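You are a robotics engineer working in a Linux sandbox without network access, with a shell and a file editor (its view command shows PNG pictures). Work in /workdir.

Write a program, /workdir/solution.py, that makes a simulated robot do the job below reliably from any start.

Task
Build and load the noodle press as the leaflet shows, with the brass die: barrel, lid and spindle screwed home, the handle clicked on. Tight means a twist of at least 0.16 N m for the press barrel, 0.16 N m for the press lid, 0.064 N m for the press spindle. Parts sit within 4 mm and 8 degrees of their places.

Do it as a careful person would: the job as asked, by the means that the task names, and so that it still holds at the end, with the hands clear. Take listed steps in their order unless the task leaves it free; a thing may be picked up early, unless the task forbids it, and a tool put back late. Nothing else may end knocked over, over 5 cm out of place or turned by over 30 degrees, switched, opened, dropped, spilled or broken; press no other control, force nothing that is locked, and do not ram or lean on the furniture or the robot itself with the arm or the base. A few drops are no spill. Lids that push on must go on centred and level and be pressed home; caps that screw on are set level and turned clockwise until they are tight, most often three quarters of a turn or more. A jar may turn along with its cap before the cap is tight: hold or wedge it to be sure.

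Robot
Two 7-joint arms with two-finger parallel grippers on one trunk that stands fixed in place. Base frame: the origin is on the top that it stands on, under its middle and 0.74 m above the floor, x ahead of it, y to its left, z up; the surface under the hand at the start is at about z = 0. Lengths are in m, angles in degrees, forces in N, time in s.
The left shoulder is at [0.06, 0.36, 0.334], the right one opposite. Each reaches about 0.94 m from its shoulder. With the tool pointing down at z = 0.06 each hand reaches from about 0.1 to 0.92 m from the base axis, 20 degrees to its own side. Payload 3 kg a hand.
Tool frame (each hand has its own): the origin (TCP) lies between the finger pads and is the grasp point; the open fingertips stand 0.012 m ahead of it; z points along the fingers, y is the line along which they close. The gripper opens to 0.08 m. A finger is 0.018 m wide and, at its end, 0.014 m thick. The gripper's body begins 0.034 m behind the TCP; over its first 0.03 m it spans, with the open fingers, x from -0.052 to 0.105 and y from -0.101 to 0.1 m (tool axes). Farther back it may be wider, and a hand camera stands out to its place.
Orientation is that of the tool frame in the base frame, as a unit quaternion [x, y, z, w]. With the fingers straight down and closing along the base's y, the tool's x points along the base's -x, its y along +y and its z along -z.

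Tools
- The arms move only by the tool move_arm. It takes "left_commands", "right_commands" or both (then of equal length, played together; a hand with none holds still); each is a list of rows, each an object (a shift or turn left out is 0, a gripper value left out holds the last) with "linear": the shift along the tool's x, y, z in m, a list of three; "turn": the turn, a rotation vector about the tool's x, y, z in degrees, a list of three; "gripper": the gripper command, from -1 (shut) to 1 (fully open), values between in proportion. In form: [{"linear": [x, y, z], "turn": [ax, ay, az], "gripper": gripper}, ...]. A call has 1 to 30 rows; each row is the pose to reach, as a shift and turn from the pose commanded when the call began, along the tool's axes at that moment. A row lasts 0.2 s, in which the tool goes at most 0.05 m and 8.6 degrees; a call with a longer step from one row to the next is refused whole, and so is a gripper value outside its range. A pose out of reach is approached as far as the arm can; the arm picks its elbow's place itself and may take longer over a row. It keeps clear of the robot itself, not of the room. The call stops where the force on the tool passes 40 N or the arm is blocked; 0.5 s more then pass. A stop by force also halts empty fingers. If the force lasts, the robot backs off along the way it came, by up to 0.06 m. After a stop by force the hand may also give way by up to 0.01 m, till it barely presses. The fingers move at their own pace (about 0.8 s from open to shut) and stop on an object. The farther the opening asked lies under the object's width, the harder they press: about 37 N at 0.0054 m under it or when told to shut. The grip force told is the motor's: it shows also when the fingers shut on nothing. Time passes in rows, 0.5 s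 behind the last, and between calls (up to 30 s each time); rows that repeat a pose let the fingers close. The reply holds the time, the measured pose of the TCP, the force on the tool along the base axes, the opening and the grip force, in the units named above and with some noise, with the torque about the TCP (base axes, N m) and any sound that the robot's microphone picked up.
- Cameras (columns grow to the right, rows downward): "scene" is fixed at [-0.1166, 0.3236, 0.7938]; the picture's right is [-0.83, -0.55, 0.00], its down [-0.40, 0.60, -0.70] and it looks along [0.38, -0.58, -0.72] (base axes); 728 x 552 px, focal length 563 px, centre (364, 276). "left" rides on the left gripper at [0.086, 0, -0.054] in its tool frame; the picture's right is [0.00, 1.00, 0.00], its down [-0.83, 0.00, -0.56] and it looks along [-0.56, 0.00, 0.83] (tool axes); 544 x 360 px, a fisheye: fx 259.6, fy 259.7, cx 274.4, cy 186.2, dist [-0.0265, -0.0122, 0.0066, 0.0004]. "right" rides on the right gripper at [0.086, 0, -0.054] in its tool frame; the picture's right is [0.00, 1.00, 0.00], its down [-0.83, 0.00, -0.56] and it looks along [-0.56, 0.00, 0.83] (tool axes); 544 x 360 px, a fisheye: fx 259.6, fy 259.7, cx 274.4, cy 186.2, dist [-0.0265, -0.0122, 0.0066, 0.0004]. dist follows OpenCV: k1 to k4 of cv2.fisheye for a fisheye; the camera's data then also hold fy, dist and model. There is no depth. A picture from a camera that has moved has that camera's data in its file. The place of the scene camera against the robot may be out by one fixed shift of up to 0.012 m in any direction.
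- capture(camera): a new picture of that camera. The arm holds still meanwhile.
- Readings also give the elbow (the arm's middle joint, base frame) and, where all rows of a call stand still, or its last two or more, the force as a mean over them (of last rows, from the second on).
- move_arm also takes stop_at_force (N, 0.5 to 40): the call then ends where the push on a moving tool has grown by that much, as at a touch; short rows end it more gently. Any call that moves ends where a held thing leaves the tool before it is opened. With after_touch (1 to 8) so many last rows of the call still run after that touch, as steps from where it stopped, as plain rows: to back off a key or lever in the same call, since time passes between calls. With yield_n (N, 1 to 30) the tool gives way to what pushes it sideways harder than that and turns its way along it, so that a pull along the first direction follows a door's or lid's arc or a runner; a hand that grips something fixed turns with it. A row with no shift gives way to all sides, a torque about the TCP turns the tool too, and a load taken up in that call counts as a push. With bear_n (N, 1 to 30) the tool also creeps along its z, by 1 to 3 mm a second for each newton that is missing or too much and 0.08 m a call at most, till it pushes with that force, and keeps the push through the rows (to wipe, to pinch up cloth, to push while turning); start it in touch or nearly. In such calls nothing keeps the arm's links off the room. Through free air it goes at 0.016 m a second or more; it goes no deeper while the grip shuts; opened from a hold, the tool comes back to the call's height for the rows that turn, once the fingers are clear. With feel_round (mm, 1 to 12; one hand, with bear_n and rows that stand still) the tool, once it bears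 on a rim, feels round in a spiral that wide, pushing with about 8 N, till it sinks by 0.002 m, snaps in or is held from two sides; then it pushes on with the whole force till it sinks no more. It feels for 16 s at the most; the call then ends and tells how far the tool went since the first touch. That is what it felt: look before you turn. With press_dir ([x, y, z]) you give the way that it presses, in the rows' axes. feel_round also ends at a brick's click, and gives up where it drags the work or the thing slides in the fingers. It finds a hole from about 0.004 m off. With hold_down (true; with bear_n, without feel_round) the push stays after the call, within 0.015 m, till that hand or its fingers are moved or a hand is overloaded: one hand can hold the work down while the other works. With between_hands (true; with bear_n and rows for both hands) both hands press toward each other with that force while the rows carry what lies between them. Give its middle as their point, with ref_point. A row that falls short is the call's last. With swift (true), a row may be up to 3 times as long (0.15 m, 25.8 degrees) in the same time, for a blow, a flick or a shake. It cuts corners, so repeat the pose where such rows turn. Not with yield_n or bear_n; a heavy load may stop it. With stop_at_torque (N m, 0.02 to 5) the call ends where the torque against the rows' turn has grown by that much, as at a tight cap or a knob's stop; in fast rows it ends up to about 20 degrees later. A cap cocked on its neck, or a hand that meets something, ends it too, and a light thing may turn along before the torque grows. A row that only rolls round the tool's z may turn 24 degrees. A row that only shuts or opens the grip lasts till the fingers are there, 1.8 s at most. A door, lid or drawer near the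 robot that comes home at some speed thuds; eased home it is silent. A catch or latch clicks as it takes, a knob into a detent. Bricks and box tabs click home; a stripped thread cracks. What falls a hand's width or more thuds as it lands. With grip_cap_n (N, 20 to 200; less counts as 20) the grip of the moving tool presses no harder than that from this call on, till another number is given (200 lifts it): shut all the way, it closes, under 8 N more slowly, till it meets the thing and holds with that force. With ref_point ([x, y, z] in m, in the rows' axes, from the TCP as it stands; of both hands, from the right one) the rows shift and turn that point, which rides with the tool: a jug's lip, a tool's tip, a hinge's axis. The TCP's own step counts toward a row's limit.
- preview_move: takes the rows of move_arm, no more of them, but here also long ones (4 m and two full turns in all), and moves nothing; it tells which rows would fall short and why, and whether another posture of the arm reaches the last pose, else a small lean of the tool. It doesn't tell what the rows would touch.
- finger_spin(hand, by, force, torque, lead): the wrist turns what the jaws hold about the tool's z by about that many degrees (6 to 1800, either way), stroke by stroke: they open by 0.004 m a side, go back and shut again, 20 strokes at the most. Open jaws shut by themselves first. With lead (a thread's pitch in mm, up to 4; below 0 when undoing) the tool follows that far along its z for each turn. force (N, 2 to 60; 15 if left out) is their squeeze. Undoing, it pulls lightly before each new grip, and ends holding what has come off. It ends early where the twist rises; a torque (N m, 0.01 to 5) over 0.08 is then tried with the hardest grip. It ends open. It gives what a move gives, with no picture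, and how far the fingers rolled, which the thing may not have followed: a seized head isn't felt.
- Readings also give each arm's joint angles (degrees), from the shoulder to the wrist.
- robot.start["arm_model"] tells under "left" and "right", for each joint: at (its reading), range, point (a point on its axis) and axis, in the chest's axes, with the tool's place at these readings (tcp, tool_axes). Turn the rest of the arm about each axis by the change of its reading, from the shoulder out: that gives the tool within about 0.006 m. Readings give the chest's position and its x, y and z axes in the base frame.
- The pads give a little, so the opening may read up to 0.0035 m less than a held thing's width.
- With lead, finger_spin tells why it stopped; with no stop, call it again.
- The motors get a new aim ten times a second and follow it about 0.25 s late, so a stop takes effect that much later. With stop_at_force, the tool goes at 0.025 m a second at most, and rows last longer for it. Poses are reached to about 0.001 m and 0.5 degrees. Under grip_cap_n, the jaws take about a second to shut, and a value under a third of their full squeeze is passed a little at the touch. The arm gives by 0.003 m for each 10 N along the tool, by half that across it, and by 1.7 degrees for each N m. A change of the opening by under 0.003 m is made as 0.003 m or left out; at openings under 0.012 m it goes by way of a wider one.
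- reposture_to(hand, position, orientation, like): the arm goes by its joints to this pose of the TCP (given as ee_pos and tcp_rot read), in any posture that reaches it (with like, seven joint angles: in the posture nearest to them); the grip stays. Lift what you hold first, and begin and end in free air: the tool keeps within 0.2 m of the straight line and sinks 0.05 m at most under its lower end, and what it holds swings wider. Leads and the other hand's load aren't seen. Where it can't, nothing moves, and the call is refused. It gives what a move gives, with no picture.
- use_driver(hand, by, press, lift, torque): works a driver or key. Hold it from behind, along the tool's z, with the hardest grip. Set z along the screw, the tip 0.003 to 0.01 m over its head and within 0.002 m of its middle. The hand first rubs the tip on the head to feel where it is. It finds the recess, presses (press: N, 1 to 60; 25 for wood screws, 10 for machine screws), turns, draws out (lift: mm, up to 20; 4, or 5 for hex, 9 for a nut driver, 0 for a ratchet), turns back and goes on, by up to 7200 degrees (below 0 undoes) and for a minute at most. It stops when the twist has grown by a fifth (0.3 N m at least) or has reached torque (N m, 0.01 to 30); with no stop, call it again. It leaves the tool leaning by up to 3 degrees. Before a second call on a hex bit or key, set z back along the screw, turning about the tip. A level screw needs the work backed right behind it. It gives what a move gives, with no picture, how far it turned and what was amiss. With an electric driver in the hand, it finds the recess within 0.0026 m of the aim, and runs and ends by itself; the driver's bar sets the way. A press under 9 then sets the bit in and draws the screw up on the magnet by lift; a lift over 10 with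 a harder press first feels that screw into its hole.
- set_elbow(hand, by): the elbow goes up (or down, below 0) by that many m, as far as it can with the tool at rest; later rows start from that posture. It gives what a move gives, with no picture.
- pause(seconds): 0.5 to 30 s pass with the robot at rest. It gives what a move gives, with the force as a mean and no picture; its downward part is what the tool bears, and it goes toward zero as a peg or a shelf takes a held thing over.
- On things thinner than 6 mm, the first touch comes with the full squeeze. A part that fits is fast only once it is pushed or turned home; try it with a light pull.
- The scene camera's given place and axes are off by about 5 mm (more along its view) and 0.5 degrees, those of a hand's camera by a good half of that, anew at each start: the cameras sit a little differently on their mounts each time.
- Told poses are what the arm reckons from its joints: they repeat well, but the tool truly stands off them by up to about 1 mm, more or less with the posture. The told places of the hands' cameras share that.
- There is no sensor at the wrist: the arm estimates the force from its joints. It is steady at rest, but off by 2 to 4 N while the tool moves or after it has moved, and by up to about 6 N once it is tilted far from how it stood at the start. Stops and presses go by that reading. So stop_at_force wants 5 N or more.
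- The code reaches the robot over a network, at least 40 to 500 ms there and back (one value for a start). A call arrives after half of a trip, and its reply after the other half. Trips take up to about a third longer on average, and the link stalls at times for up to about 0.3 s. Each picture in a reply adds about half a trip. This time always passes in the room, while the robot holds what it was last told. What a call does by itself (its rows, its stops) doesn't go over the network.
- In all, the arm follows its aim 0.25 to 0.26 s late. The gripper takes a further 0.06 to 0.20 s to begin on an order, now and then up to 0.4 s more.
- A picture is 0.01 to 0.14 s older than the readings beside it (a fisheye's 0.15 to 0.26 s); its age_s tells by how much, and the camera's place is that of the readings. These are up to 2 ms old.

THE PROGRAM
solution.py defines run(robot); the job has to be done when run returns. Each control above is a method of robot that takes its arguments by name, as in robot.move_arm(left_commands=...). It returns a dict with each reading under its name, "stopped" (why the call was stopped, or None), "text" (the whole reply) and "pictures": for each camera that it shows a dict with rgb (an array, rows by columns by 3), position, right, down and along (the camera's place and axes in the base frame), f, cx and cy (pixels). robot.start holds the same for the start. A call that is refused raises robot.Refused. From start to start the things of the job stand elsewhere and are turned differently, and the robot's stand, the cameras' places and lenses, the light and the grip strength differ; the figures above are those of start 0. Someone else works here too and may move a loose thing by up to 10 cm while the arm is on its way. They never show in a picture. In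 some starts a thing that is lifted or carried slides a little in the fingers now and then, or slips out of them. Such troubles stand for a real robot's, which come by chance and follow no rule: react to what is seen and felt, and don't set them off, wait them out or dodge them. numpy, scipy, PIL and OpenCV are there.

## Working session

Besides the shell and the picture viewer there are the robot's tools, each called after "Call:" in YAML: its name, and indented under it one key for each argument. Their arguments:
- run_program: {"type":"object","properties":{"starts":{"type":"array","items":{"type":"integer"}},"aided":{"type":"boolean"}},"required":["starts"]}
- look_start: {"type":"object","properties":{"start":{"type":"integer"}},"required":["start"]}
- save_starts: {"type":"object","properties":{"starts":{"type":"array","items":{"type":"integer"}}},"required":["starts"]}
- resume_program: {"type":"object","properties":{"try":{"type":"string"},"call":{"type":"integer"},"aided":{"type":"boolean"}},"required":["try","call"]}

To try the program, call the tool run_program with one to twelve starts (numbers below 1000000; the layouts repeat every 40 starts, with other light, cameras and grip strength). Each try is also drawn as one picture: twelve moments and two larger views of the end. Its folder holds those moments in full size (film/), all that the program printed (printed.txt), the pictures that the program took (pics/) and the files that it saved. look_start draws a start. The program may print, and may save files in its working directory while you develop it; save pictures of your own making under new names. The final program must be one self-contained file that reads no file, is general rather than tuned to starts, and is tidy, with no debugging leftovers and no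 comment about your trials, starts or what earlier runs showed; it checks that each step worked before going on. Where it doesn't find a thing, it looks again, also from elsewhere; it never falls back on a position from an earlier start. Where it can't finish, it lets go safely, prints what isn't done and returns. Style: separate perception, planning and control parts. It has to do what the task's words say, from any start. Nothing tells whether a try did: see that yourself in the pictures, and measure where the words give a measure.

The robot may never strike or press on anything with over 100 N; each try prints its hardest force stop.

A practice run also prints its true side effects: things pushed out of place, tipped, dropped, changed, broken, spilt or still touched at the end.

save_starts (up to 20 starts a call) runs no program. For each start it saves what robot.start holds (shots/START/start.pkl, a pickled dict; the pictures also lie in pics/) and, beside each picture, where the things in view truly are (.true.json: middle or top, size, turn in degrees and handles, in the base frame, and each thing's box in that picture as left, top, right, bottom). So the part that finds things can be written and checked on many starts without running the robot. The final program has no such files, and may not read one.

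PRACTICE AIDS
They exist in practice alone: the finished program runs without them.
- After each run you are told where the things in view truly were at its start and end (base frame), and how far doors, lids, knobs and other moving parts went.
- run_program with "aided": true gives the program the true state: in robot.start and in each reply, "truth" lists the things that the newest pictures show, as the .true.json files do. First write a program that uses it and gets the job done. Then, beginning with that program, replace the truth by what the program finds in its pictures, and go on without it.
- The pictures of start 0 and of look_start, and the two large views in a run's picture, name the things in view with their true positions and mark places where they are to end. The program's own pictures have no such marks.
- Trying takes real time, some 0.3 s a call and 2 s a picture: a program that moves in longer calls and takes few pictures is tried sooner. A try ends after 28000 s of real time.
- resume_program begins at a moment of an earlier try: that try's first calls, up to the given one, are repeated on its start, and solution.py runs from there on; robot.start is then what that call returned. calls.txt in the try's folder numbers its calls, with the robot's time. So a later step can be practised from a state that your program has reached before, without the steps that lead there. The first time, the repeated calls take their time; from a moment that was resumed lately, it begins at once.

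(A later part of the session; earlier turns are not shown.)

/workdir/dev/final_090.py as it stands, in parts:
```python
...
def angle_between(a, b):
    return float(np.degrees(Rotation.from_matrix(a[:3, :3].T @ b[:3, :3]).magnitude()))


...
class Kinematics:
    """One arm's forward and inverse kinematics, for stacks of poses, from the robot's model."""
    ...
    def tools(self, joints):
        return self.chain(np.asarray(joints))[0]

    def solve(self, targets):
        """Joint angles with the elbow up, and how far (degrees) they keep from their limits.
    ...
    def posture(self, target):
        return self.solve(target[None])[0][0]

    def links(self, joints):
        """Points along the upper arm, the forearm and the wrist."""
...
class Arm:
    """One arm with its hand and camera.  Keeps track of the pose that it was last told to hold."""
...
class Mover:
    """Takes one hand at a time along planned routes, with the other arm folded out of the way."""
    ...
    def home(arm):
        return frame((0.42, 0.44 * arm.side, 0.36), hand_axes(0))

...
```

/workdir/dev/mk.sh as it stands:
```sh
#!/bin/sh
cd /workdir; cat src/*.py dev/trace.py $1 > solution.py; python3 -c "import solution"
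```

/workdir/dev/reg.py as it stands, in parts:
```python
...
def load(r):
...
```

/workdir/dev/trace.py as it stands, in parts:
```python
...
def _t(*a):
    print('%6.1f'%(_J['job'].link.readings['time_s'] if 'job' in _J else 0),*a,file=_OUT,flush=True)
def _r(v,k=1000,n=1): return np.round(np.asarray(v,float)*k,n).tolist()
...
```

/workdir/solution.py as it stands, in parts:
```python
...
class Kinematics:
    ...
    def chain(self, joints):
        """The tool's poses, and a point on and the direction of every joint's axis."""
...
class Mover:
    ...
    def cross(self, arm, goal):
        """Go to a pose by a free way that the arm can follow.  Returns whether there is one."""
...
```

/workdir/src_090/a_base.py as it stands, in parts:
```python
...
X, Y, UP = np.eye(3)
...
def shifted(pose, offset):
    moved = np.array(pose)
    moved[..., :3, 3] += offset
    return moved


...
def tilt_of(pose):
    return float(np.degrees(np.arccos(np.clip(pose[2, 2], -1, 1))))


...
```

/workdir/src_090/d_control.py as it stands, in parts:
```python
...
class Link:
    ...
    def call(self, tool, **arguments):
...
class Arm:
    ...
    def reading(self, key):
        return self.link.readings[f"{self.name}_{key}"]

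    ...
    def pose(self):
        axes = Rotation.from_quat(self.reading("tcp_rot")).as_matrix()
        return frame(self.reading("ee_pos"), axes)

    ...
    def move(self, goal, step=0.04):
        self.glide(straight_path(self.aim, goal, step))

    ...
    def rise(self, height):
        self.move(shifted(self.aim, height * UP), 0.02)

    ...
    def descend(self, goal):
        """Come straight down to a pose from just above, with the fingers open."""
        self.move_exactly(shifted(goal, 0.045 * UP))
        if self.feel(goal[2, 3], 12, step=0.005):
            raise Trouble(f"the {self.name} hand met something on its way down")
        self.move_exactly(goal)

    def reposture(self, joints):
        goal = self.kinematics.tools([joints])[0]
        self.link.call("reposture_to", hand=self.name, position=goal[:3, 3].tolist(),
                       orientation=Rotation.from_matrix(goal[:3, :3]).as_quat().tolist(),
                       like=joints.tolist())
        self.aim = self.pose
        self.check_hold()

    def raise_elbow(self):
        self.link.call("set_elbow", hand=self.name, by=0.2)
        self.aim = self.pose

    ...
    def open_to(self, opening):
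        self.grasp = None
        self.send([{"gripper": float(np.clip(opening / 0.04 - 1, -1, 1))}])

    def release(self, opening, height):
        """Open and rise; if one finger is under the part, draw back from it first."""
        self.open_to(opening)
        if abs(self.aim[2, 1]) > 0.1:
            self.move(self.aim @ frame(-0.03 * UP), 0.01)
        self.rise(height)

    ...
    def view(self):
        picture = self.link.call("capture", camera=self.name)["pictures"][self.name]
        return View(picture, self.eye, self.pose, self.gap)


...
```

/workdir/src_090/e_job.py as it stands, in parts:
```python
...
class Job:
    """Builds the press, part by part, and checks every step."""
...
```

View /workdir/v/ends.png

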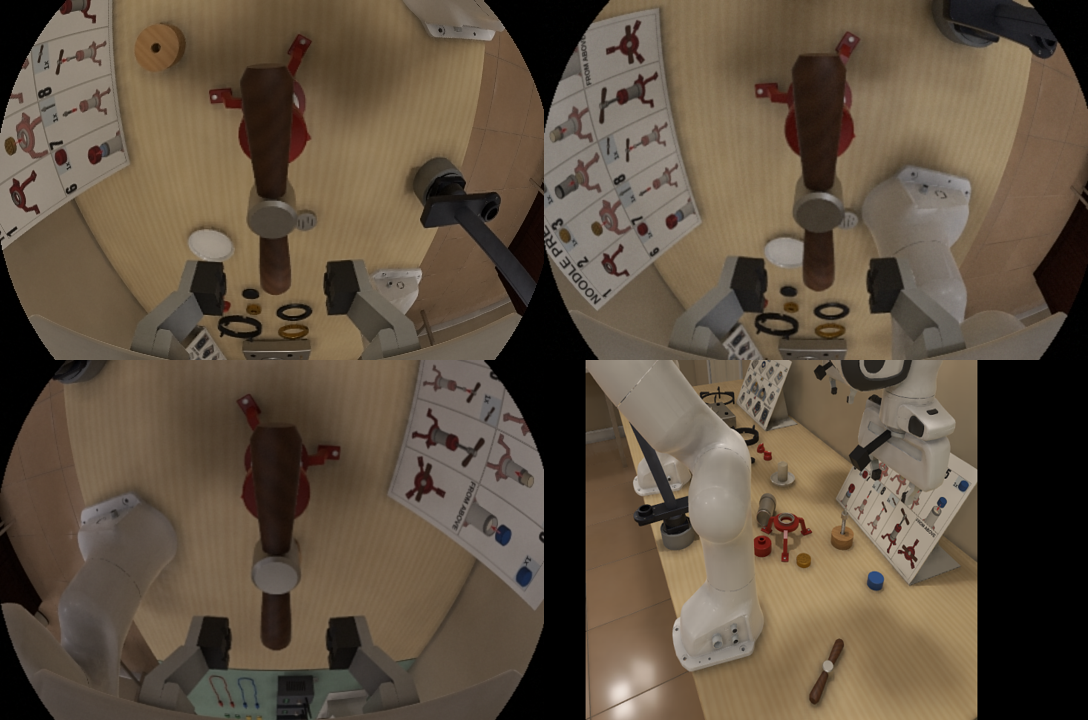

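```bash
cd /workdir && sed -n '/^class Kinematics/,/^class Scene/p' src/c_plan.py; cat dev/x_pics.py
```

```text
class Kinematics:
    """One arm's forward and inverse kinematics, for stacks of poses, from the robot's model."""

    def __init__(self, start, name):
        model, chest = start["arm_model"][name], np.array(start["chest position"])
        self.side = 1 if name == "left" else -1
        self.at, self.limits = np.array(model["at"]), np.array(model["range"])
        self.points = np.array(model["point"]) + chest
        self.axes = unit(np.array(model["axis"]))
        self.tool = frame(np.array(model["tcp"]) + chest,
                          Rotation.from_matrix(np.array(model["tool_axes"]).T).as_matrix())
        self.shoulder = self.points[0]
        across = self.shoulder * (1, -1, 1)
        self.other_shoulder = Cone(tuple(across - 0.148 * Y), tuple(across + 0.148 * Y), 0.08, 0.08)

    def chain(self, joints):
        """The tool's poses, and a point on and the direction of every joint's axis."""
        pose = np.tile(np.eye(4), (len(joints), 1, 1))
        points, axes = [], []
        for angle, point, axis in zip((joints - self.at).T, self.points, self.axes):
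            points.append(pose[:, :3, :3] @ point + pose[:, :3, 3])
            axes.append(pose[:, :3, :3] @ axis)
            step = np.tile(np.eye(4), (len(joints), 1, 1))
            step[:, :3, :3] = turn(angle[:, None] * axis, 1.0)
            step[:, :3, 3] = point - step[:, :3, :3] @ point
            pose = pose @ step
        return pose @ self.tool, np.stack(points, 1), np.stack(axes, 1)

    def tools(self, joints):
        return self.chain(np.asarray(joints))[0]

    def solve(self, targets):
        """Joint angles with the elbow up, and how far (degrees) they keep from their limits.

        The margin is below zero where a target is out of reach.
        """
        bearing = heading(targets[:, :3, 3] - self.shoulder)
        yaw = heading(np.cross(targets[:, :3, 1], UP))
        joints = np.tile([0.0, 10.0, 0.0, 125.0, 0.0, 45.0, 0.0], (len(targets), 1))
        joints[:, 0] = -self.side * bearing
        middle = self.limits[6].mean()
        joints[:, 6] = middle + wrap(self.side * (yaw - bearing) - middle)
        for _ in range(22):
            tool, points, axes = self.chain(joints)
            twist = targets[:, :3, :3] @ np.swapaxes(tool[:, :3, :3], 1, 2)
            error = np.hstack([targets[:, :3, 3] - tool[:, :3, 3],
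                               0.2 * Rotation.from_matrix(twist).as_rotvec()])
            levers = np.cross(axes, tool[:, None, :3, 3] - points)
            jacobian = np.concatenate([levers, 0.2 * axes], axis=2)
            drift = np.zeros_like(joints)
            drift[:, 2] = -0.5 * np.radians(joints[:, 2])
            gram = np.swapaxes(jacobian, 1, 2) @ jacobian + 1e-5 * np.eye(6)
            wanted = error - np.einsum("nji,nj->ni", jacobian, drift)
            step = drift + (jacobian @ np.linalg.solve(gram, wanted[..., None]))[..., 0]
            joints = np.clip(joints + np.clip(np.degrees(step), -20, 20), *self.limits.T)
        margin = np.minimum(joints - self.limits[:, 0], self.limits[:, 1] - joints)
        margin[:, 3] = np.minimum(3 * margin[:, 3], joints[:, 3] - 40)
        return joints, np.where(np.linalg.norm(error, axis=1) < 1e-3, margin.min(axis=1), -1.0)

    def posture(self, target):
        return self.solve(target[None])[0][0]

    def links(self, joints):
        """Points along the upper arm, the forearm and the wrist."""
        tool, points, _ = self.chain(joints)
        wrist = tool[:, :3, 3] - 0.207 * tool[:, :3, 2]
        shoulder, elbow, forearm_end = points[:, 0], points[:, 3], points[:, 5]
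        along = [shoulder + t * (elbow - shoulder) for t in (0, 0.33, 0.67, 1)]
        along += [elbow + t * (forearm_end - elbow) for t in (0.25, 0.5, 0.75, 1)]
        return np.stack(along + [wrist], 1)

    def forearm(self, joints, sags):
        """Points along the forearm and in the bulge at the left of its end, with the elbow let down
        to either side by these angles."""
        tool, points, axes = self.chain(joints)
        shoulder, elbow, wrist, along = points[:, 0], points[:, 3], points[:, 5], tool[:, :3, 2]
        found = []
        for sag in sags:
            span, axis = (np.einsum("nij,nj->ni", turn(unit(wrist - shoulder), sag), each)
                          for each in (elbow - wrist, self.side * axes[:, 4]))
            aside = unit(np.cross(along, axis))
            end = tool[:, :3, 3] - 0.207 * along + 0.088 * np.cross(aside, along)
            found += [end + t * span for t in np.linspace(0, 1, 6)]
            found += [end + t * span + 0.06 * aside for t in (0, 0.2)]
        return np.stack(found, 1)

    def passing_room(self, joints):
        """How wide of the other shoulder the wrist passes on its way up from these postures."""
        wrist = self.links(joints)[:, -2:]
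        wrist[..., 2] = self.shoulder[2]
        return self.other_shoulder.clearance(wrist).min(axis=1)


HAND_BODY = np.vstack([
    box_points((-0.018, 0.018), np.linspace(-0.1, 0.1, 15), (-0.034,)),
    box_points((-0.009, 0, 0.009), (-0.014, 0, 0.014), (-0.034,)),
    box_points((-0.023, 0.023), np.linspace(-0.102, 0.102, 9), (-0.06, -0.11)),
    box_points((0.0,), (-0.102, 0.102), (-0.034, -0.06, -0.085, -0.14)),
    box_points((-0.053, -0.035), (-0.018, 0, 0.018), (-0.043, -0.063, -0.083)),
    box_points((0.075,), (-0.017, 0, 0.017), (-0.058, -0.08)),
    box_points((0.094,), (-0.017, 0, 0.017), (-0.047, -0.083)),
    box_points((0.109,), (-0.017, 0, 0.017), (-0.068,)),
    box_points((0.04, 0.058), (-0.008, 0.008), (-0.075,)),
    drum(0.046, -0.19, -0.11).surface(rings=3, around=10),
])
PALM = (((0, 0, -0.047), (0.018, 0.1, 0.013)),   # its two boxes, by their middles and half sizes
        ((0, 0, -0.085), (0.023, 0.102, 0.025)))
LINK_RADIUS = 0.065
CAMERA_PLACE, CAMERA_SIGHT = np.array([0.086, 0, -0.054]), np.array([-0.56, 0, 0.83])


def finger_points(opening):
    """Points on the outside of both fingers, in the tool's frame."""
    finger = np.vstack([box_points((-0.009, 0, 0.009), (0.0, 0.014), (FINGERTIP, 0.0)),
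                        box_points((-0.011, 0.011), (0.021, 0.027), (-0.014, -0.024))])
    finger[:, 1] += opening / 2
    return np.vstack([finger, finger * (1, -1, 1)])


def hand_points(opening):
    return np.vstack([HAND_BODY, finger_points(opening)])


class Scene:

# dev only: go on from a run of the final build, rebuilding the survey from its pictures (dev/resume.json: run, name, at, short)
def _restore(robot):
    import json,glob
    cfg=json.load(open('/workdir/dev/resume.json')); r='/workdir/runs/'+cfg['run'].replace(':','_start'); k=int(r.split('start')[1])
    st=pickle.load(open('/workdir/shots/%d/start.pkl'%(k%20),'rb'))
    robot.start.setdefault('arm_model',st['arm_model']); robot.start.setdefault('chest position',st['chest position'])
    J=_J['job']=Job(robot); rel={}; files={}
    for a in J.arms:
        p=st['pictures'][a.name]; cam=frame(p['position'],Rotation.from_matrix(np.stack([p['right'],p['down'],p['along']],1)).as_matrix())
        rel[a.name]=np.linalg.inv(cam)@frame(st[a.name+'_ee_pos'],Rotation.from_quat(st[a.name+'_tcp_rot']).as_matrix())
        files[a.name]=sorted(glob.glob(r+'/pics/*_%s.json'%a.name),key=lambda f:int(f.split('/')[-1].split('_')[0]))[1:]
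    def view_from(arm,pose):
        f=files[arm.name].pop(0); p=json.load(open(f)); p['rgb']=cv2.imread(f[:-4]+'png')[...,::-1]
        cam=frame(p['position'],Rotation.from_matrix(np.stack([p['right'],p['down'],p['along']],1)).as_matrix())
        for a in J.arms: a.parked=a is not arm
        return View(p,arm.eye,cam@rel[arm.name],0.08)
    gap=Arm.gap; Arm.gap=0.08
    J.lookout.view_from=view_from; J.lookout.survey(); del J.lookout.view_from; Arm.gap=gap
    for a in J.arms: a.parked=bool(np.abs(a.joints-a.PARKED).max()<12)
    for n in PARTS:
        if n==cfg['name']: break
        J.scene.mount(n,J.scene.on_axis(PARTS[n].home))
    if 'at' in cfg: J.scene.things[cfg['name']][:2,3]=cfg['at']
    if 'hold' in cfg:
        a=J.mover.ready_first[0]; a.grasp=Grasp(a,cfg['name'],a.pose,np.linalg.inv(a.pose)@J.scene.on_axis(cfg['hold']),PARTS[cfg['name']].width,.076,1)
    return J,cfg
def _body(J,cfg):
    names=list(PARTS)
    try: J.recover(cfg['name'])
    except Trouble: pass
    for n in names[names.index(cfg['name']):][:cfg.get('count',9)]: J.fit(n)
def run(robot):
    J,cfg=_restore(robot); _J['name']=cfg['name']
    try:
        try: _body(J,cfg); print('done')
        except Trouble as t: print('Stopped',t)
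        J.withdraw()
    finally:
        _t('END'); pickle.dump(_LOG,open('log.pkl','wb'))
```

```bash
cd /workdir && python3 - <<'E'
import json,glob,numpy as np
P={}
for f in glob.glob('runs/*/pics/000_scene.json'):
    s=int(f.split('start')[1].split('/')[0].split('_')[0]); P[s]=json.load(open(f))['position']
A=np.array(list(P.values())); print(len(A)); print(np.round(np.percentile(A,[0,5,25,50,75,95,100],axis=0),2))
for s in (8,48,88,128,208,328):
    if s in P: print(s,P[s])
import pickle; pickle.dump(P,open('/tmp/cams.pkl','wb'))
E
ls shots | head -3
```

```text
189
[[-0.86 -1.52  0.37]
 [-0.44 -0.94  0.63]
 [-0.16 -0.71  0.72]
 [-0.01 -0.16  0.81]
 [ 0.07  0.42  0.93]
 [ 0.16  0.85  1.24]
 [ 0.23  1.68  1.55]]
8 [0.0745, -0.028, 1.0387]
48 [-0.0025, -0.7839, 0.8311]
88 [-0.0961, -1.2344, 0.8133]
128 [-0.8571, -1.5195, 1.4762]
208 [-0.1214, 0.2945, 0.8027]
328 [-0.0961, -0.9103, 0.6324]
0
1
10
```

```bash
cd /workdir && cat > /tmp/k.py <<'E'
import sys,pickle,numpy as np
sys.path.insert(0,'/workdir/dev')
import final_090 as S
P=pickle.load(open('/tmp/cams.pkl','rb')); C=np.array(list(P.values())); keys=list(P)
st=pickle.load(open('/workdir/shots/0/start.pkl','rb'))
def dense(K,q):
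    L=K.links(q); T=K.tools(q)
    L=np.concatenate([L,(T[:,:3,3]-0.1*T[:,:3,2])[:,None]],1)
    return np.concatenate([L[:,:-1]+t*(L[:,1:]-L[:,:-1]) for t in (0,.33,.67,1)],1)
for name in('left','right'):
    K=S.Kinematics(st,name)
    class A: side=K.side
    h=K.posture(S.Mover.home(A)); p=S.Arm.PARKED
    print(name,np.round(K.links(p[None])[0],2).tolist(),np.round(K.tools([p])[0][:3,3],2))
    for tag,q in (('parked',p[None]),('swing',np.linspace(h,p,20)),('home',h[None])):
        d=np.linalg.norm(dense(K,q).reshape(-1,3)[None]-C[:,None],axis=2).min(1)
        print(tag,[(round(x,2),int((d<x).sum())) for x in (.06,.08,.1,.13,.16)],[ (keys[i],round(d[i],2)) for i in np.argsort(d)[:6]])
E
python3 /tmp/k.py
```

```text
left [[0.06, 0.36, 0.33], [0.01, 0.39, 0.42], [-0.05, 0.42, 0.52], [-0.1, 0.44, 0.61], [-0.09, 0.54, 0.6], [-0.08, 0.64, 0.58], [-0.08, 0.73, 0.57], [-0.07, 0.83, 0.56], [-0.06, 0.92, 0.57]] [-0.05  0.93  0.36]
parked [(0.06, 0), (0.08, 0), (0.1, 0), (0.13, 4), (0.16, 4)] [(317, np.float64(0.11)), (206, np.float64(0.11)), (225, np.float64(0.11)), (87, np.float64(0.12)), (326, np.float64(0.16)), (220, np.float64(0.17))]
swing [(0.06, 9), (0.08, 10), (0.1, 13), (0.13, 20), (0.16, 25)] [(247, np.float64(0.02)), (301, np.float64(0.02)), (97, np.float64(0.03)), (244, np.float64(0.03)), (32, np.float64(0.03)), (138, np.float64(0.03))]
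home [(0.06, 0), (0.08, 0), (0.1, 0), (0.13, 0), (0.16, 0)] [(80, np.float64(0.17)), (0, np.float64(0.17)), (2, np.float64(0.17)), (206, np.float64(0.17)), (208, np.float64(0.18)), (137, np.float64(0.18))]
right [[0.06, -0.36, 0.33], [0.01, -0.39, 0.42], [-0.05, -0.42, 0.52], [-0.1, -0.44, 0.61], [-0.09, -0.54, 0.6], [-0.08, -0.64, 0.58], [-0.08, -0.73, 0.57], [-0.07, -0.83, 0.56], [-0.06, -0.92, 0.57]] [-0.05 -0.93  0.36]
parked [(0.06, 0), (0.08, 2), (0.1, 4), (0.13, 4), (0.16, 12)] [(124, np.float64(0.08)), (328, np.float64(0.08)), (333, np.float64(0.08)), (205, np.float64(0.1)), (93, np.float64(0.13)), (325, np.float64(0.14))]
swing [(0.06, 11), (0.08, 17), (0.1, 21), (0.13, 25), (0.16, 31)] [(89, np.float64(0.02)), (58, np.float64(0.02)), (333, np.float64(0.02)), (49, np.float64(0.03)), (323, np.float64(0.03)), (18, np.float64(0.04))]
home [(0.06, 0), (0.08, 0), (0.1, 0), (0.13, 0), (0.16, 0)] [(232, np.float64(0.19)), (219, np.float64(0.2)), (218, np.float64(0.2)), (127, np.float64(0.21)), (18, np.float64(0.21)), (129, np.float64(0.24))]
```

```bash
cd /workdir && cat > dev/x_324.py <<'E'

def run(robot):
    J=_J['job']=Job(robot); a=[a for a in J.arms if np.abs(a.joints-a.PARKED).max()>12][0]
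    _t(a.name,_r(a.pose[:3,3]),_r(a.joints,1,0),'tilt',tilt_of(a.pose),a.gap,_r(a.reading('force'),1))
    a.view()
    for t in _TRUE.values(): _t(t['name'],t['centre'],t['tilt'],t['yaw'])
    for _ in range(3):
        r=J.link.call('finger_spin',hand=a.name,by=310,force=20,lead=3,torque=0.4)
        _t(r['text'][:900]); a.raise_elbow(); a.view()
        for t in _TRUE.values(): _t(t['name'],t['centre'],t['tilt'],t['yaw'])
E
dev/mk.sh dev/x_324.py
```

```text
(no output)
```

Call:
resume_program:
  try: "095_start324"
  call: 135
  aided: true

```text
start 324: the program ran to its end; ended at 301 s after 10 calls; force stops 4, the hardest at 50 N; side effects: np barrel is still touched; picture: runs/096_start324/film.png
truly, at the start (base frame, m): brass vermicelli die middle [0.483, 0.097, 0.007], turned 103.0 degrees; rice dough roll middle [0.374, 0.306, 0.034], turned 68.0 degrees; press piston middle [0.301, -0.27, 0.012], turned -105.0 degrees; press barrel middle [0.432, -0.093, 0.027], turned 10.0 degrees; press lid middle [0.186, -0.018, 0.019], turned 55.0 degrees; press spindle middle [0.282, -0.142, 0.056], turned -105.0 degrees; press handle middle [0.385, -0.406, 0.012], turned -62.0 degrees; leaflet middle [0.646, -0.098, 0.133], turned -92.0 degrees; spindle block middle [0.282, -0.142, 0.015], turned 75.0 degrees
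truly, at the end (base frame, m): brass vermicelli die middle [0.31, -0.01, 0.074], turned 43.0 degrees; rice dough roll middle [0.374, 0.306, 0.034], turned 68.0 degrees; press piston middle [0.301, -0.27, 0.012], turned -105.0 degrees; press barrel middle [0.31, -0.01, 0.113], turned 149.0 degrees; press lid middle [0.186, -0.018, 0.019], turned 55.0 degrees; press spindle middle [0.282, -0.142, 0.056], turned -105.0 degrees; press handle middle [0.385, -0.406, 0.012], turned -62.0 degrees; spindle block middle [0.282, -0.142, 0.015], turned 75.0 degrees; steel ribbon die middle [0.26, 0.23, 0.007], turned -90.0 degrees; leaflet middle [0.646, -0.098, 0.133], turned -92.0 degrees; dough saucer middle [0.374, 0.306, 0.007], turned 68.0 degrees
```

```bash
cd /workdir && cut -c1-420 runs/096_start324/trace.txt | grep -v -E "dough|piston|press lid|spindle|handle|saucer"
```

```text
 271.4 right [310.6, -10.1, 143.1] [-24.0, 4.0, 77.0, 151.0, -8.0, 28.0, -45.0] tilt 179.586704600864 0.079 [0.6, -1.7, 1.0]
 271.4 brass vermicelli die [0.31, -0.01, 0.074] 0 43.0
 271.4 press barrel [0.31, -0.01, 0.114] 0 -45.0
 278.0    finger_spin the force on the tool passed its limit at 40 N (the readings are from after  41.0
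 278.0 time_s: 278.0
left_ee_pos: [-0.0481, 0.9276, 0.3582]
left_tcp_rot: [-0.301, 0.953, 0.014, 0.023]
left_force: [-1.5, -2.3, 1.7]
left_moment: [0.15, -0.02, -0.01]
left_finger_gap: 0.056
left_finger_force: 0.0
left_joint angles: [0.4, -30.1, -90.2, 109.8, -30.0, 70.2, -45.0]
left_elbow: [-0.098, 0.4439, 0.607]
right_ee_pos: [0.3097, -0.0103, 0.1436]
right_tcp_rot: [-0.408, 0.913, 0.0, 0.001]
right_force: [-1.9, -4.5, 7.9]
right_moment: [-0.34, -0.09, -0.04]
right_finger_gap: 0.0499
right_finger_force: 19.9
right_joint angles: [-16.2, 2.0, 70.0, 150.9, -3.9, 28.4, 9.1]
right_elbow: [0.119, -0.2959, 0.6488]
chest position: [-0.0002, 0.0, 0.334]
chest axes: [[1.0, 0.0, 0.0002], [0.0, 1.0, 0.0], [-0.0002, 0.0, 1.0]]
stops so far: 1, the hardest at 40 N
stopped: the force on the tool passed its limit at 40 N (the readings are from after the stop); the commanded pose is now the measured one
finge
 279.1    elbow [-16.0, 2.0, 70.0, 151.0, -4.0, 28.0, 9.0] -> [-16.0, 2.0, 70.0, 151.0, -3.0, 28.0, 9.0]
 279.1 brass vermicelli die [0.31, -0.01, 0.074] 0 43.0
 279.1 press barrel [0.31, -0.01, 0.114] 0 -110.0
 285.0    finger_spin the force on the tool passed its limit at 42 N (the readings are from after  62.0
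 285.0 time_s: 285.0
left_ee_pos: [-0.0481, 0.9275, 0.3582]
left_tcp_rot: [-0.302, 0.953, 0.014, 0.023]
left_force: [-1.7, 0.1, 2.5]
left_moment: [-0.05, -0.19, 0.0]
left_finger_gap: 0.056
left_finger_force: 0.0
left_joint angles: [0.3, -30.1, -90.2, 109.8, -30.0, 70.2, -45.0]
left_elbow: [-0.098, 0.443, 0.607]
right_ee_pos: [0.309, -0.0094, 0.1447]
right_tcp_rot: [0.227, 0.974, 0.0, -0.001]
right_force: [2.9, 4.5, -7.8]
right_moment: [-0.14, 0.29, -0.14]
right_finger_gap: 0.0499
right_finger_force: 21.2
right_joint angles: [-13.3, 1.5, 67.4, 150.7, -2.7, 28.8, 82.7]
right_elbow: [0.116, -0.295, 0.6489]
chest position: [-0.0001, 0.0, 0.334]
chest axes: [[1.0, -0.0001, -0.0001], [0.0001, 1.0, 0.0], [0.0001, 0.0, 1.0]]
stops so far: 2, the hardest at 42 N
stopped: the force on the tool passed its limit at 42 N (the readings are from after the stop); the commanded pose is now the measured one
fing
 286.1    elbow [-13.0, 2.0, 67.0, 151.0, -3.0, 29.0, 83.0] -> [-13.0, 2.0, 67.0, 151.0, -3.0, 29.0, 83.0]
 286.1 brass vermicelli die [0.31, -0.01, 0.074] 0 43.0
 286.1 press barrel [0.31, -0.01, 0.113] 0 176.0
 299.1    finger_spin the force on the tool passed its limit at 50 N (the readings are from after  21.0
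 299.1 time_s: 299.1
left_ee_pos: [-0.048, 0.9276, 0.3582]
left_tcp_rot: [-0.301, 0.953, 0.014, 0.023]
left_force: [-2.0, -1.8, 1.3]
left_moment: [0.05, -0.16, 0.08]
left_finger_gap: 0.056
left_finger_force: 0.1
left_joint angles: [0.4, -30.1, -90.2, 109.8, -30.0, 70.2, -45.0]
left_elbow: [-0.0979, 0.4439, 0.607]
right_ee_pos: [0.3097, -0.0092, 0.1492]
right_tcp_rot: [0.893, -0.45, -0.001, 0.002]
right_force: [-2.6, 0.0, 0.2]
right_moment: [0.05, 0.2, -0.07]
right_finger_gap: 0.0499
right_finger_force: 16.7
right_joint angles: [-19.8, -0.2, 74.4, 150.6, 0.5, 29.7, -72.3]
right_elbow: [0.1071, -0.2919, 0.6501]
chest position: [-0.0001, 0.0, 0.334]
chest axes: [[1.0, 0.0, -0.0001], [0.0, 1.0, 0.0], [0.0001, 0.0, 1.0]]
stops so far: 3, the hardest at 50 N
stopped: the force on the tool passed its limit at 50 N (the readings are from after the stop); the commanded pose is now the measured one
finge
 300.4    set_elbow stopped (right hand): the force on the tool passed its limit at 40 N (the r  
 300.4 brass vermicelli die [0.31, -0.01, 0.074] 0 43.0
 300.4 press barrel [0.31, -0.01, 0.113] 0 149.0
```

```bash
cd /workdir && cp dev/final_090.py solution.py && cat > /tmp/sv.py <<'E'
import sys,pickle,glob,re,numpy as np
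sys.path.insert(0,'/workdir/dev')
import final_090 as S
st=pickle.load(open('/workdir/shots/0/start.pkl','rb'))
K={n:S.Kinematics(st,n) for n in('left','right')}
def sv(n,q):
    tool,points,axes=K[n].chain(np.array([q],float))
    J=np.concatenate([np.cross(axes,tool[:,None,:3,3]-points),axes],2)[0]  # 7x6
    G=np.linalg.pinv(J)[:3]   # force per joint torque
    return np.linalg.svd(G,compute_uv=False)[0]
print('324',[round(sv('right',q),1) for q in ([-24,4,77,151,-8,28,-45],[-16,2,70,151,-4,28,9],[-19.8,-0.2,74.4,150.6,0.5,29.7,-72.3],[53,4,0,151,0,28,-45])])
rows=[]
for d in sorted(glob.glob('/workdir/runs/0[6-9]*_start*')):
    try: T=open(d+'/trace.txt').read().splitlines()
    except: continue
    stops=[(float(l.split()[0]),l) for l in T if 'passed its limit' in l]
    for i,l in enumerate(T):
        m=re.match(r'\s*([\d.]+)\s+elbow (\[.*?\]) ->',l)
        if m and 'finger_spin' in T[i-1]:
            rows.append((sv('left',eval(m.group(2))),'passed its limit' in T[i-1],d[-12:],m.group(1),m.group(2)))
    if stops:
        try: L=pickle.load(open(d+'/log.pkl','rb'))
        except: continue
        for t,l in stops[:2]:
            b=[e for e in L if e['t']<=t]
            if b: e=b[-1]; print(d[-12:],t,l.split()[1],e['tag'],'dt %.0f'%(t-e['t']),np.round(e['joints']).tolist(),'gain %.1f'%sv(e['arm'],e['joints']))
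g=np.array([r[0] for r in rows]); print(len(g),np.percentile(g,[5,50,90,99,100]).round(1))
for r in sorted(rows,reverse=True)[:10]: print(round(r[0],1),*r[1:])
print('stopped',[(round(r[0],1),r[2],r[4]) for r in rows if r[1]])
E
python3 /tmp/sv.py
```

```text
324 [np.float64(42.1), np.float64(29.5), np.float64(35.6), np.float64(4.5)]
s/065_start6 353.6 finger_spin askew barrel dt 84 [18.0, -22.0, 30.0, 163.0, 18.0, 38.0, -58.0] gain 6.6
/070_start88 222.9 move_arm seating die dt 38 [45.0, 23.0, 18.0, 131.0, 1.0, 14.0, -30.0] gain 5.2
/070_start95 264.2 move_arm seating die dt 23 [57.0, 26.0, 13.0, 120.0, -9.0, 35.0, -44.0] gain 4.9
072_start122 249.6 move_arm seating die dt 39 [75.0, 22.0, -6.0, 126.0, 4.0, 33.0, -53.0] gain 4.6
072_start124 296.4 finger_spin askew barrel dt 14 [-10.0, -16.0, 66.0, 149.0, 23.0, 40.0, -67.0] gain 12.0
072_start124 297.7 set_elbow askew barrel dt 16 [-10.0, -16.0, 66.0, 149.0, 23.0, 40.0, -67.0] gain 12.0
072_start126 219.5 move_arm seating die dt 28 [58.0, 19.0, 4.0, 131.0, -3.0, 30.0, -42.0] gain 4.5
072_start127 240.9 move_arm confirm barrel dt 12 [24.0, 23.0, 27.0, 122.0, -16.0, 39.0, 6.0] gain 5.3
076_start141 390.8 finger_spin askew barrel dt 89 [24.0, 16.0, 40.0, 124.0, -15.0, 44.0, -31.0] gain 6.3
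090_start214 327.5 move_arm seating barrel dt 9 [-8.0, 80.0, 70.0, 105.0, 6.0, 54.0, -109.0] gain 5.5
090_start215 237.2 move_arm confirm barrel dt 12 [70.0, 22.0, -10.0, 120.0, 6.0, 39.0, 10.0] gain 4.9
090_start221 263.4 move_arm seating barrel dt 6 [11.0, 32.0, 37.0, 129.0, 89.0, 57.0, 24.0] gain 5.0
091_start226 205.6 move_arm seating die dt 5 [43.0, 21.0, 19.0, 134.0, 2.0, 13.0, -32.0] gain 5.5
091_start227 212.0 move_arm seating die dt 11 [58.0, 25.0, 7.0, 121.0, -6.0, 35.0, -37.0] gain 4.8Traceback (most recent call last):
  File "/tmp/sv.py", line 16, in <module>
    stops=[(float(l.split()[0]),l) for l in T if 'passed its limit' in l]
            ~~~~~^^^^^^^^^^^^^^
ValueError: could not convert string to float: 'stopped:'
```

```bash
cd /workdir && sed -i "s/for l in T if 'passed its limit' in l\]/for l in T if 'passed its limit' in l and l[0]!='s']/" /tmp/sv.py && python3 /tmp/sv.py | tail -12
```

```text
917 [ 4.7  5.8  8.3 12.6 25.9]
25.9 True 072_start124 302.9 [-14.0, 3.0, 68.0, 151.0, -5.0, 29.0, 12.0]
19.9 False /065_start84 287.6 [-40.0, -15.0, 98.0, 149.0, 30.0, 32.0, 9.0]
16.9 False 092_start244 381.4 [-23.0, 16.0, 75.0, 147.0, -28.0, 32.0, -209.0]
16.8 False 092_start244 336.5 [-6.0, 7.0, 60.0, 148.0, -12.0, 30.0, -170.0]
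14.9 False 092_start244 365.3 [-2.0, 6.0, 56.0, 148.0, -10.0, 30.0, -123.0]
14.7 False 072_start124 333.5 [1.0, 1.0, 54.0, 150.0, -2.0, 29.0, -40.0]
13.1 False 091_start228 325.1 [-3.0, 16.0, 64.0, 143.0, -28.0, 33.0, -207.0]
13.0 False 091_start228 276.1 [4.0, 12.0, 58.0, 144.0, -19.0, 32.0, -157.0]
12.9 False /065_start86 317.1 [-11.0, -17.0, 64.0, 163.0, 33.0, 29.0, 115.0]
12.6 True s/065_start6 354.9 [-12.0, -18.0, 65.0, 163.0, 36.0, 29.0, 112.0]
stopped [(np.float64(12.6), 's/065_start6', '[-12.0, -18.0, 65.0, 163.0, 36.0, 29.0, 112.0]'), (np.float64(25.9), '072_start124', '[-14.0, 3.0, 68.0, 151.0, -5.0, 29.0, 12.0]'), (np.float64(6.0), '076_start141', '[24.0, 24.0, 40.0, 124.0, -25.0, 39.0, -62.0]')]
```

```bash
cd /workdir && cat > dev/x_324.py <<'E'

def _gain(a,q):
    tool,points,axes=a.kinematics.chain(np.array([q],float))
    J=np.concatenate([np.cross(axes,tool[:,None,:3,3]-points),axes],2)[0]
    return round(np.linalg.norm(np.linalg.pinv(J)[:3],2),1)
def run(robot):
    st=pickle.load(open('/workdir/shots/4/start.pkl','rb'))
    robot.start.setdefault('arm_model',st['arm_model']); robot.start.setdefault('chest position',st['chest position'])
    J=_J['job']=Job(robot); a=[a for a in J.arms if np.abs(a.joints-a.PARKED).max()>12][0]
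    _t(a.name,_r(a.pose[:3,3]),_r(a.joints,1,0),_gain(a,a.joints))
    pose=a.aim; a.rise(0.06); q=a.kinematics.posture(a.aim)
    _t('deviation',_r(np.abs(a.kinematics.tools(np.linspace(a.joints,q,12))[:,:3,3]-a.aim[:3,3]).max(0)))
    a.reposture(q); _t(_r(a.joints,1,0),_gain(a,a.joints)); a.move(pose); _t(_r(a.joints,1,0),_gain(a,a.joints))
    a.open_to(0.079); a.descend(shifted(pose,-0.05*UP)); _t(_r(a.joints,1,0),_gain(a,a.joints))
    for _ in range(3):
        r=J.link.call('finger_spin',hand=a.name,by=310,force=20,lead=3,torque=0.4)
        _t(_gain(a,a.joints)); a.raise_elbow()
    a.release(0.067,0.05)
E
dev/mk.sh dev/x_324.py
```

```text
(no output)
```

Call:
resume_program:
  try: "095_start324"
  call: 129
  aided: true

```text
start 324: the program ran to its end; ended at 356 s after 15 calls; force stops 0; side effects: none; picture: runs/097_start324/film.png
truly, at the start (base frame, m): brass vermicelli die middle [0.483, 0.097, 0.007], turned 103.0 degrees; rice dough roll middle [0.374, 0.306, 0.034], turned 68.0 degrees; press piston middle [0.301, -0.27, 0.012], turned -105.0 degrees; press barrel middle [0.432, -0.093, 0.027], turned 10.0 degrees; press lid middle [0.186, -0.018, 0.019], turned 55.0 degrees; press spindle middle [0.282, -0.142, 0.056], turned -105.0 degrees; press handle middle [0.385, -0.406, 0.012], turned -62.0 degrees; leaflet middle [0.646, -0.098, 0.133], turned -92.0 degrees; spindle block middle [0.282, -0.142, 0.015], turned 75.0 degrees
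truly, at the end (base frame, m): brass vermicelli die middle [0.31, -0.01, 0.074], turned 43.0 degrees; rice dough roll middle [0.374, 0.306, 0.034], turned 68.0 degrees; press piston middle [0.301, -0.27, 0.012], turned -105.0 degrees; press barrel middle [0.31, -0.01, 0.108], turned -45.0 degrees; press lid middle [0.186, -0.018, 0.019], turned 55.0 degrees; press spindle middle [0.282, -0.142, 0.056], turned -105.0 degrees; press handle middle [0.385, -0.406, 0.012], turned -62.0 degrees; spindle block middle [0.282, -0.142, 0.015], turned 75.0 degrees; steel ribbon die middle [0.26, 0.23, 0.007], turned -90.0 degrees; leaflet middle [0.646, -0.098, 0.133], turned -92.0 degrees; dough saucer middle [0.374, 0.306, 0.007], turned 68.0 degrees
```

```bash
cd /workdir && cut -c1-200 runs/097_start324/trace.txt; cp dev/final_090.py solution.py
```

```text
 261.1 right [310.9, -10.7, 193.7] [-10.0, -15.0, 66.0, 149.0, 22.0, 40.0, -66.0] 12.0
 263.4 deviation [2.1, 2.9, 23.2]
 265.9    reposture right [0.31, -0.01, 0.25] from [-2.0, -24.0, 56.0, 146.0, 26.0, 52.0, -70.0] to [54.0, -14.0, -0.0, 147.0, -0.0, 47.0, -50.0] got [53.0, -14.0, 1.0, 147.0, 0.0, 47.0, -51.0] 2.5s
 265.9 [53.0, -14.0, 1.0, 147.0, 0.0, 47.0, -51.0] 4.4
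 267.7 [52.0, -7.0, 2.0, 150.0, -0.0, 37.0, -50.0] 4.5
 274.9 [52.0, 1.0, 2.0, 151.0, -1.0, 29.0, -50.0] 4.6
 295.6    finger_spin   310.0
 295.6 4.8
 296.7    elbow [46.0, 1.0, 9.0, 151.0, -0.0, 28.0, 80.0] -> [46.0, 1.0, 9.0, 151.0, -0.0, 28.0, 80.0]
 325.7    finger_spin   310.0
 325.7 5.5
 326.7    elbow [38.0, 2.0, 16.0, 151.0, -0.0, 28.0, 30.0] -> [38.0, 2.0, 16.0, 151.0, -0.0, 28.0, 30.0]
 351.7    finger_spin the twist at the wrist rose to the torque asked for  87.0
 351.7 6.4
 352.7    elbow [32.0, 2.0, 22.0, 151.0, -2.0, 27.0, -96.0] -> [32.0, 2.0, 22.0, 151.0, -2.0, 27.0, -96.0]
```

```bash
cd /workdir && cat > /tmp/sv2.py <<'E'
import sys,pickle,glob,re,numpy as np,collections
sys.path.insert(0,'/workdir/dev')
import final_090 as S
st=pickle.load(open('/workdir/shots/0/start.pkl','rb'))
K={n:S.Kinematics(st,n) for n in('left','right')}
def sv(n,q):
    tool,points,axes=K[n].chain(np.array([q],float))
    J=np.concatenate([np.cross(axes,tool[:,None,:3,3]-points),axes],2)[0]
    return np.linalg.norm(np.linalg.pinv(J)[:3],2)
R=collections.defaultdict(list)
for d in sorted(glob.glob('/workdir/runs/0[7-9]*_start*')):
    try: L=pickle.load(open(d+'/log.pkl','rb'))
    except: continue
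    for e in L:
        tag=e['tag'].split()[0]
        if tag in('askew','seating','close_on','confirm','at_home','click_on'):
            R[tag].append((sv(e['arm'],e['joints']),d[-12:],e['tag'],e['arm'],e['joints'],e['tool']))
for tag,v in R.items():
    g=np.array([x[0] for x in v]); print(tag,len(g),np.percentile(g,[50,90,99,100]).round(1),'>7,8,10:',(g>7).sum(),(g>8).sum(),(g>10).sum())
    for x in sorted(v,key=lambda x:-x[0])[:(14 if tag=='askew' else 4)]:
        k=K[x[3]]; hi=S.shifted(x[5],0.06*S.UP); q,m=k.solve(x[5][None]); T=k.tools(np.linspace(x[4],q[0],12))
        print('  %.1f'%x[0],x[1],x[2],np.round(x[4]).astype(int).tolist(),'nominal %.1f margin %.0f'%(sv(x[3],q[0]),m[0]),'dev',np.round(1000*(T[:,:3,3]-x[5][:3,3])[6]).tolist(),'%.0f deg'%S.angle_between(T[6],x[5]))
E
python3 /tmp/sv2.py
```

```text
confirm 809 [ 5.9  9.6 15.5 20.5] >7,8,10: 220 143 71
  20.5 092_start239 confirm lid [36, 2, 32, 167, -5, 12, -47] nominal 5.9 margin 22 dev [-0.0, -1.0, -1.0] 0 deg
  20.2 /080_start39 confirm lid [37, 4, 29, 166, -10, 11, -43] nominal 5.9 margin 24 dev [0.0, -0.0, -1.0] 0 deg
  18.3 /075_start69 confirm lid [29, -2, 57, 170, -15, 55, -6] nominal 6.6 margin 12 dev [-0.0, 1.0, 1.0] 0 deg
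  16.9 075_start134 confirm spindle [62, 62, 18, 50, -17, 70, -57] nominal 16.8 margin 10 dev [-1.0, 1.0, -5.0] 1 deg
close_on 684 [ 5.7  9.8 15.6 16.9] >7,8,10: 170 117 64
  16.9 /075_start23 close_on dough [54, 70, 23, 50, -24, 64, -31] nominal 16.7 margin 11 dev [-3.0, -3.0, -8.0] 1 deg
  16.9 075_start134 close_on spindle [62, 67, 18, 50, -19, 65, -63] nominal 16.7 margin 11 dev [-2.0, 2.0, -5.0] 1 deg
  16.5 091_start225 close_on die [52, 73, 21, 50, -24, 60, -20] nominal 16.3 margin 11 dev [-3.0, -2.0, -7.0] 1 deg
  16.5 /075_start63 close_on dough [56, 69, 19, 50, -20, 63, -32] nominal 16.3 margin 11 dev [-2.0, -2.0, -6.0] 1 deg
seating 654 [ 5.6  6.8  9.7 17.5] >7,8,10: 54 26 6
  17.5 076_start144 seating lid [-13, 10, 75, 135, -28, 54, -38] nominal 4.4 margin 83 dev [-2.0, -6.0, -19.0] 3 deg
  17.2 076_start144 seating piston [-8, -2, 67, 142, 4, 39, -50] nominal 4.3 margin 72 dev [0.0, 1.0, 4.0] 0 deg
  16.4 091_start224 seating piston [-7, -1, 66, 141, 2, 40, -48] nominal 4.3 margin 73 dev [-0.0, 1.0, 2.0] 0 deg
  15.6 091_start224 seating lid [-13, 13, 76, 134, -31, 55, -36] nominal 4.4 margin 84 dev [-3.0, -8.0, -24.0] 4 deg
at_home 624 [ 5.7  7.  10.2 16.4] >7,8,10: 64 28 7
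  16.4 091_start228 at_home barrel [-27, 17, 90, 142, -27, 41, -208] nominal 4.3 margin -1 dev [-5.0, 19.0, -47.0] 172 deg
  15.9 091_start230 at_home barrel [-19, 15, 77, 138, -23, 41, -209] nominal 4.3 margin -1 dev [-5.0, 11.0, -33.0] 173 deg
  15.3 076_start144 at_home piston [-11, -9, 69, 141, 13, 42, -56] nominal 4.3 margin 74 dev [-0.0, 4.0, 14.0] 2 deg
  13.7 091_start224 at_home piston [-6, -6, 64, 140, 8, 43, -53] nominal 4.3 margin 76 dev [0.0, 2.0, 9.0] 1 deg
askew 93 [ 5.9  8.9 19.3 19.6] >7,8,10: 22 16 5
  19.6 091_start230 askew barrel [-13, 7, 72, 139, -10, 40, -39] nominal 4.3 margin 72 dev [-1.0, 4.0, -13.0] 2 deg
  19.3 076_start150 askew barrel [-13, 8, 72, 138, -12, 40, -37] nominal 4.3 margin 72 dev [-1.0, 4.0, -14.0] 2 deg
  18.9 092_start238 askew barrel [-10, 0, 68, 142, 1, 38, -48] nominal 4.3 margin 71 dev [0.0, 0.0, 0.0] 0 deg
  12.7 076_start148 askew barrel [6, -3, 58, 143, 4, 39, -44] nominal 4.3 margin 71 dev [0.0, -1.0, 3.0] 0 deg
  12.0 072_start124 askew barrel [-10, -16, 66, 149, 23, 40, -67] nominal 4.5 margin 70 dev [0.0, 6.0, 20.0] 2 deg
  9.6 072_start131 askew barrel [-5, -20, 60, 153, 27, 40, -72] nominal 4.7 margin 59 dev [1.0, -5.0, 19.0] 2 deg
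  9.2 092_start236 askew barrel [17, 4, 49, 138, -5, 40, -50] nominal 4.3 margin 72 dev [-0.0, -1.0, -4.0] 1 deg
  8.9 /070_start92 askew barrel [21, 12, 52, 132, -14, 42, -37] nominal 4.4 margin 74 dev [-1.0, -4.0, -12.0] 2 deg
  8.9 076_start143 askew barrel [3, -17, 52, 154, 21, 39, -69] nominal 4.7 margin 59 dev [0.0, -4.0, 12.0] 1 deg
  8.9 076_start144 askew barrel [3, -16, 52, 153, 21, 39, -68] nominal 4.7 margin 60 dev [0.0, -3.0, 12.0] 1 deg
  8.8 091_start224 askew barrel [4, -16, 51, 154, 21, 38, -68] nominal 4.7 margin 59 dev [1.0, -3.0, 11.0] 1 deg
  8.8 /075_start23 askew barrel [4, -16, 51, 153, 19, 39, -67] nominal 4.7 margin 62 dev [1.0, -3.0, 11.0] 1 deg
  8.7 /070_start91 askew barrel [4, -16, 50, 153, 20, 38, -68] nominal 4.7 margin 60 dev [0.0, -3.0, 11.0] 1 deg
  8.7 072_start124 askew barrel [10, -9, 45, 150, 10, 37, -58] nominal 4.5 margin 70 dev [0.0, 2.0, 5.0] 1 deg
click_on 87 [5.6 6.2 6.7 6.8] >7,8,10: 0 0 0
  6.8 /070_start92 click_on handle [31, 0, 42, 128, 0, 52, -17] nominal 4.5 margin 84 dev [0.0, 0.0, 0.0] 0 deg
  6.7 072_start132 click_on handle [32, 0, 41, 128, 0, 52, -17] nominal 4.5 margin 85 dev [-0.0, 0.0, 0.0] 0 deg
  6.5 090_start212 click_on handle [34, 0, 40, 129, 0, 52, -17] nominal 4.5 margin 85 dev [0.0, -0.0, -0.0] 0 deg
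  6.3 076_start149 click_on handle [31, 7, 39, 121, -6, 54, -17] nominal 4.8 margin 81 dev [-0.0, 0.0, -4.0] 0 deg
```

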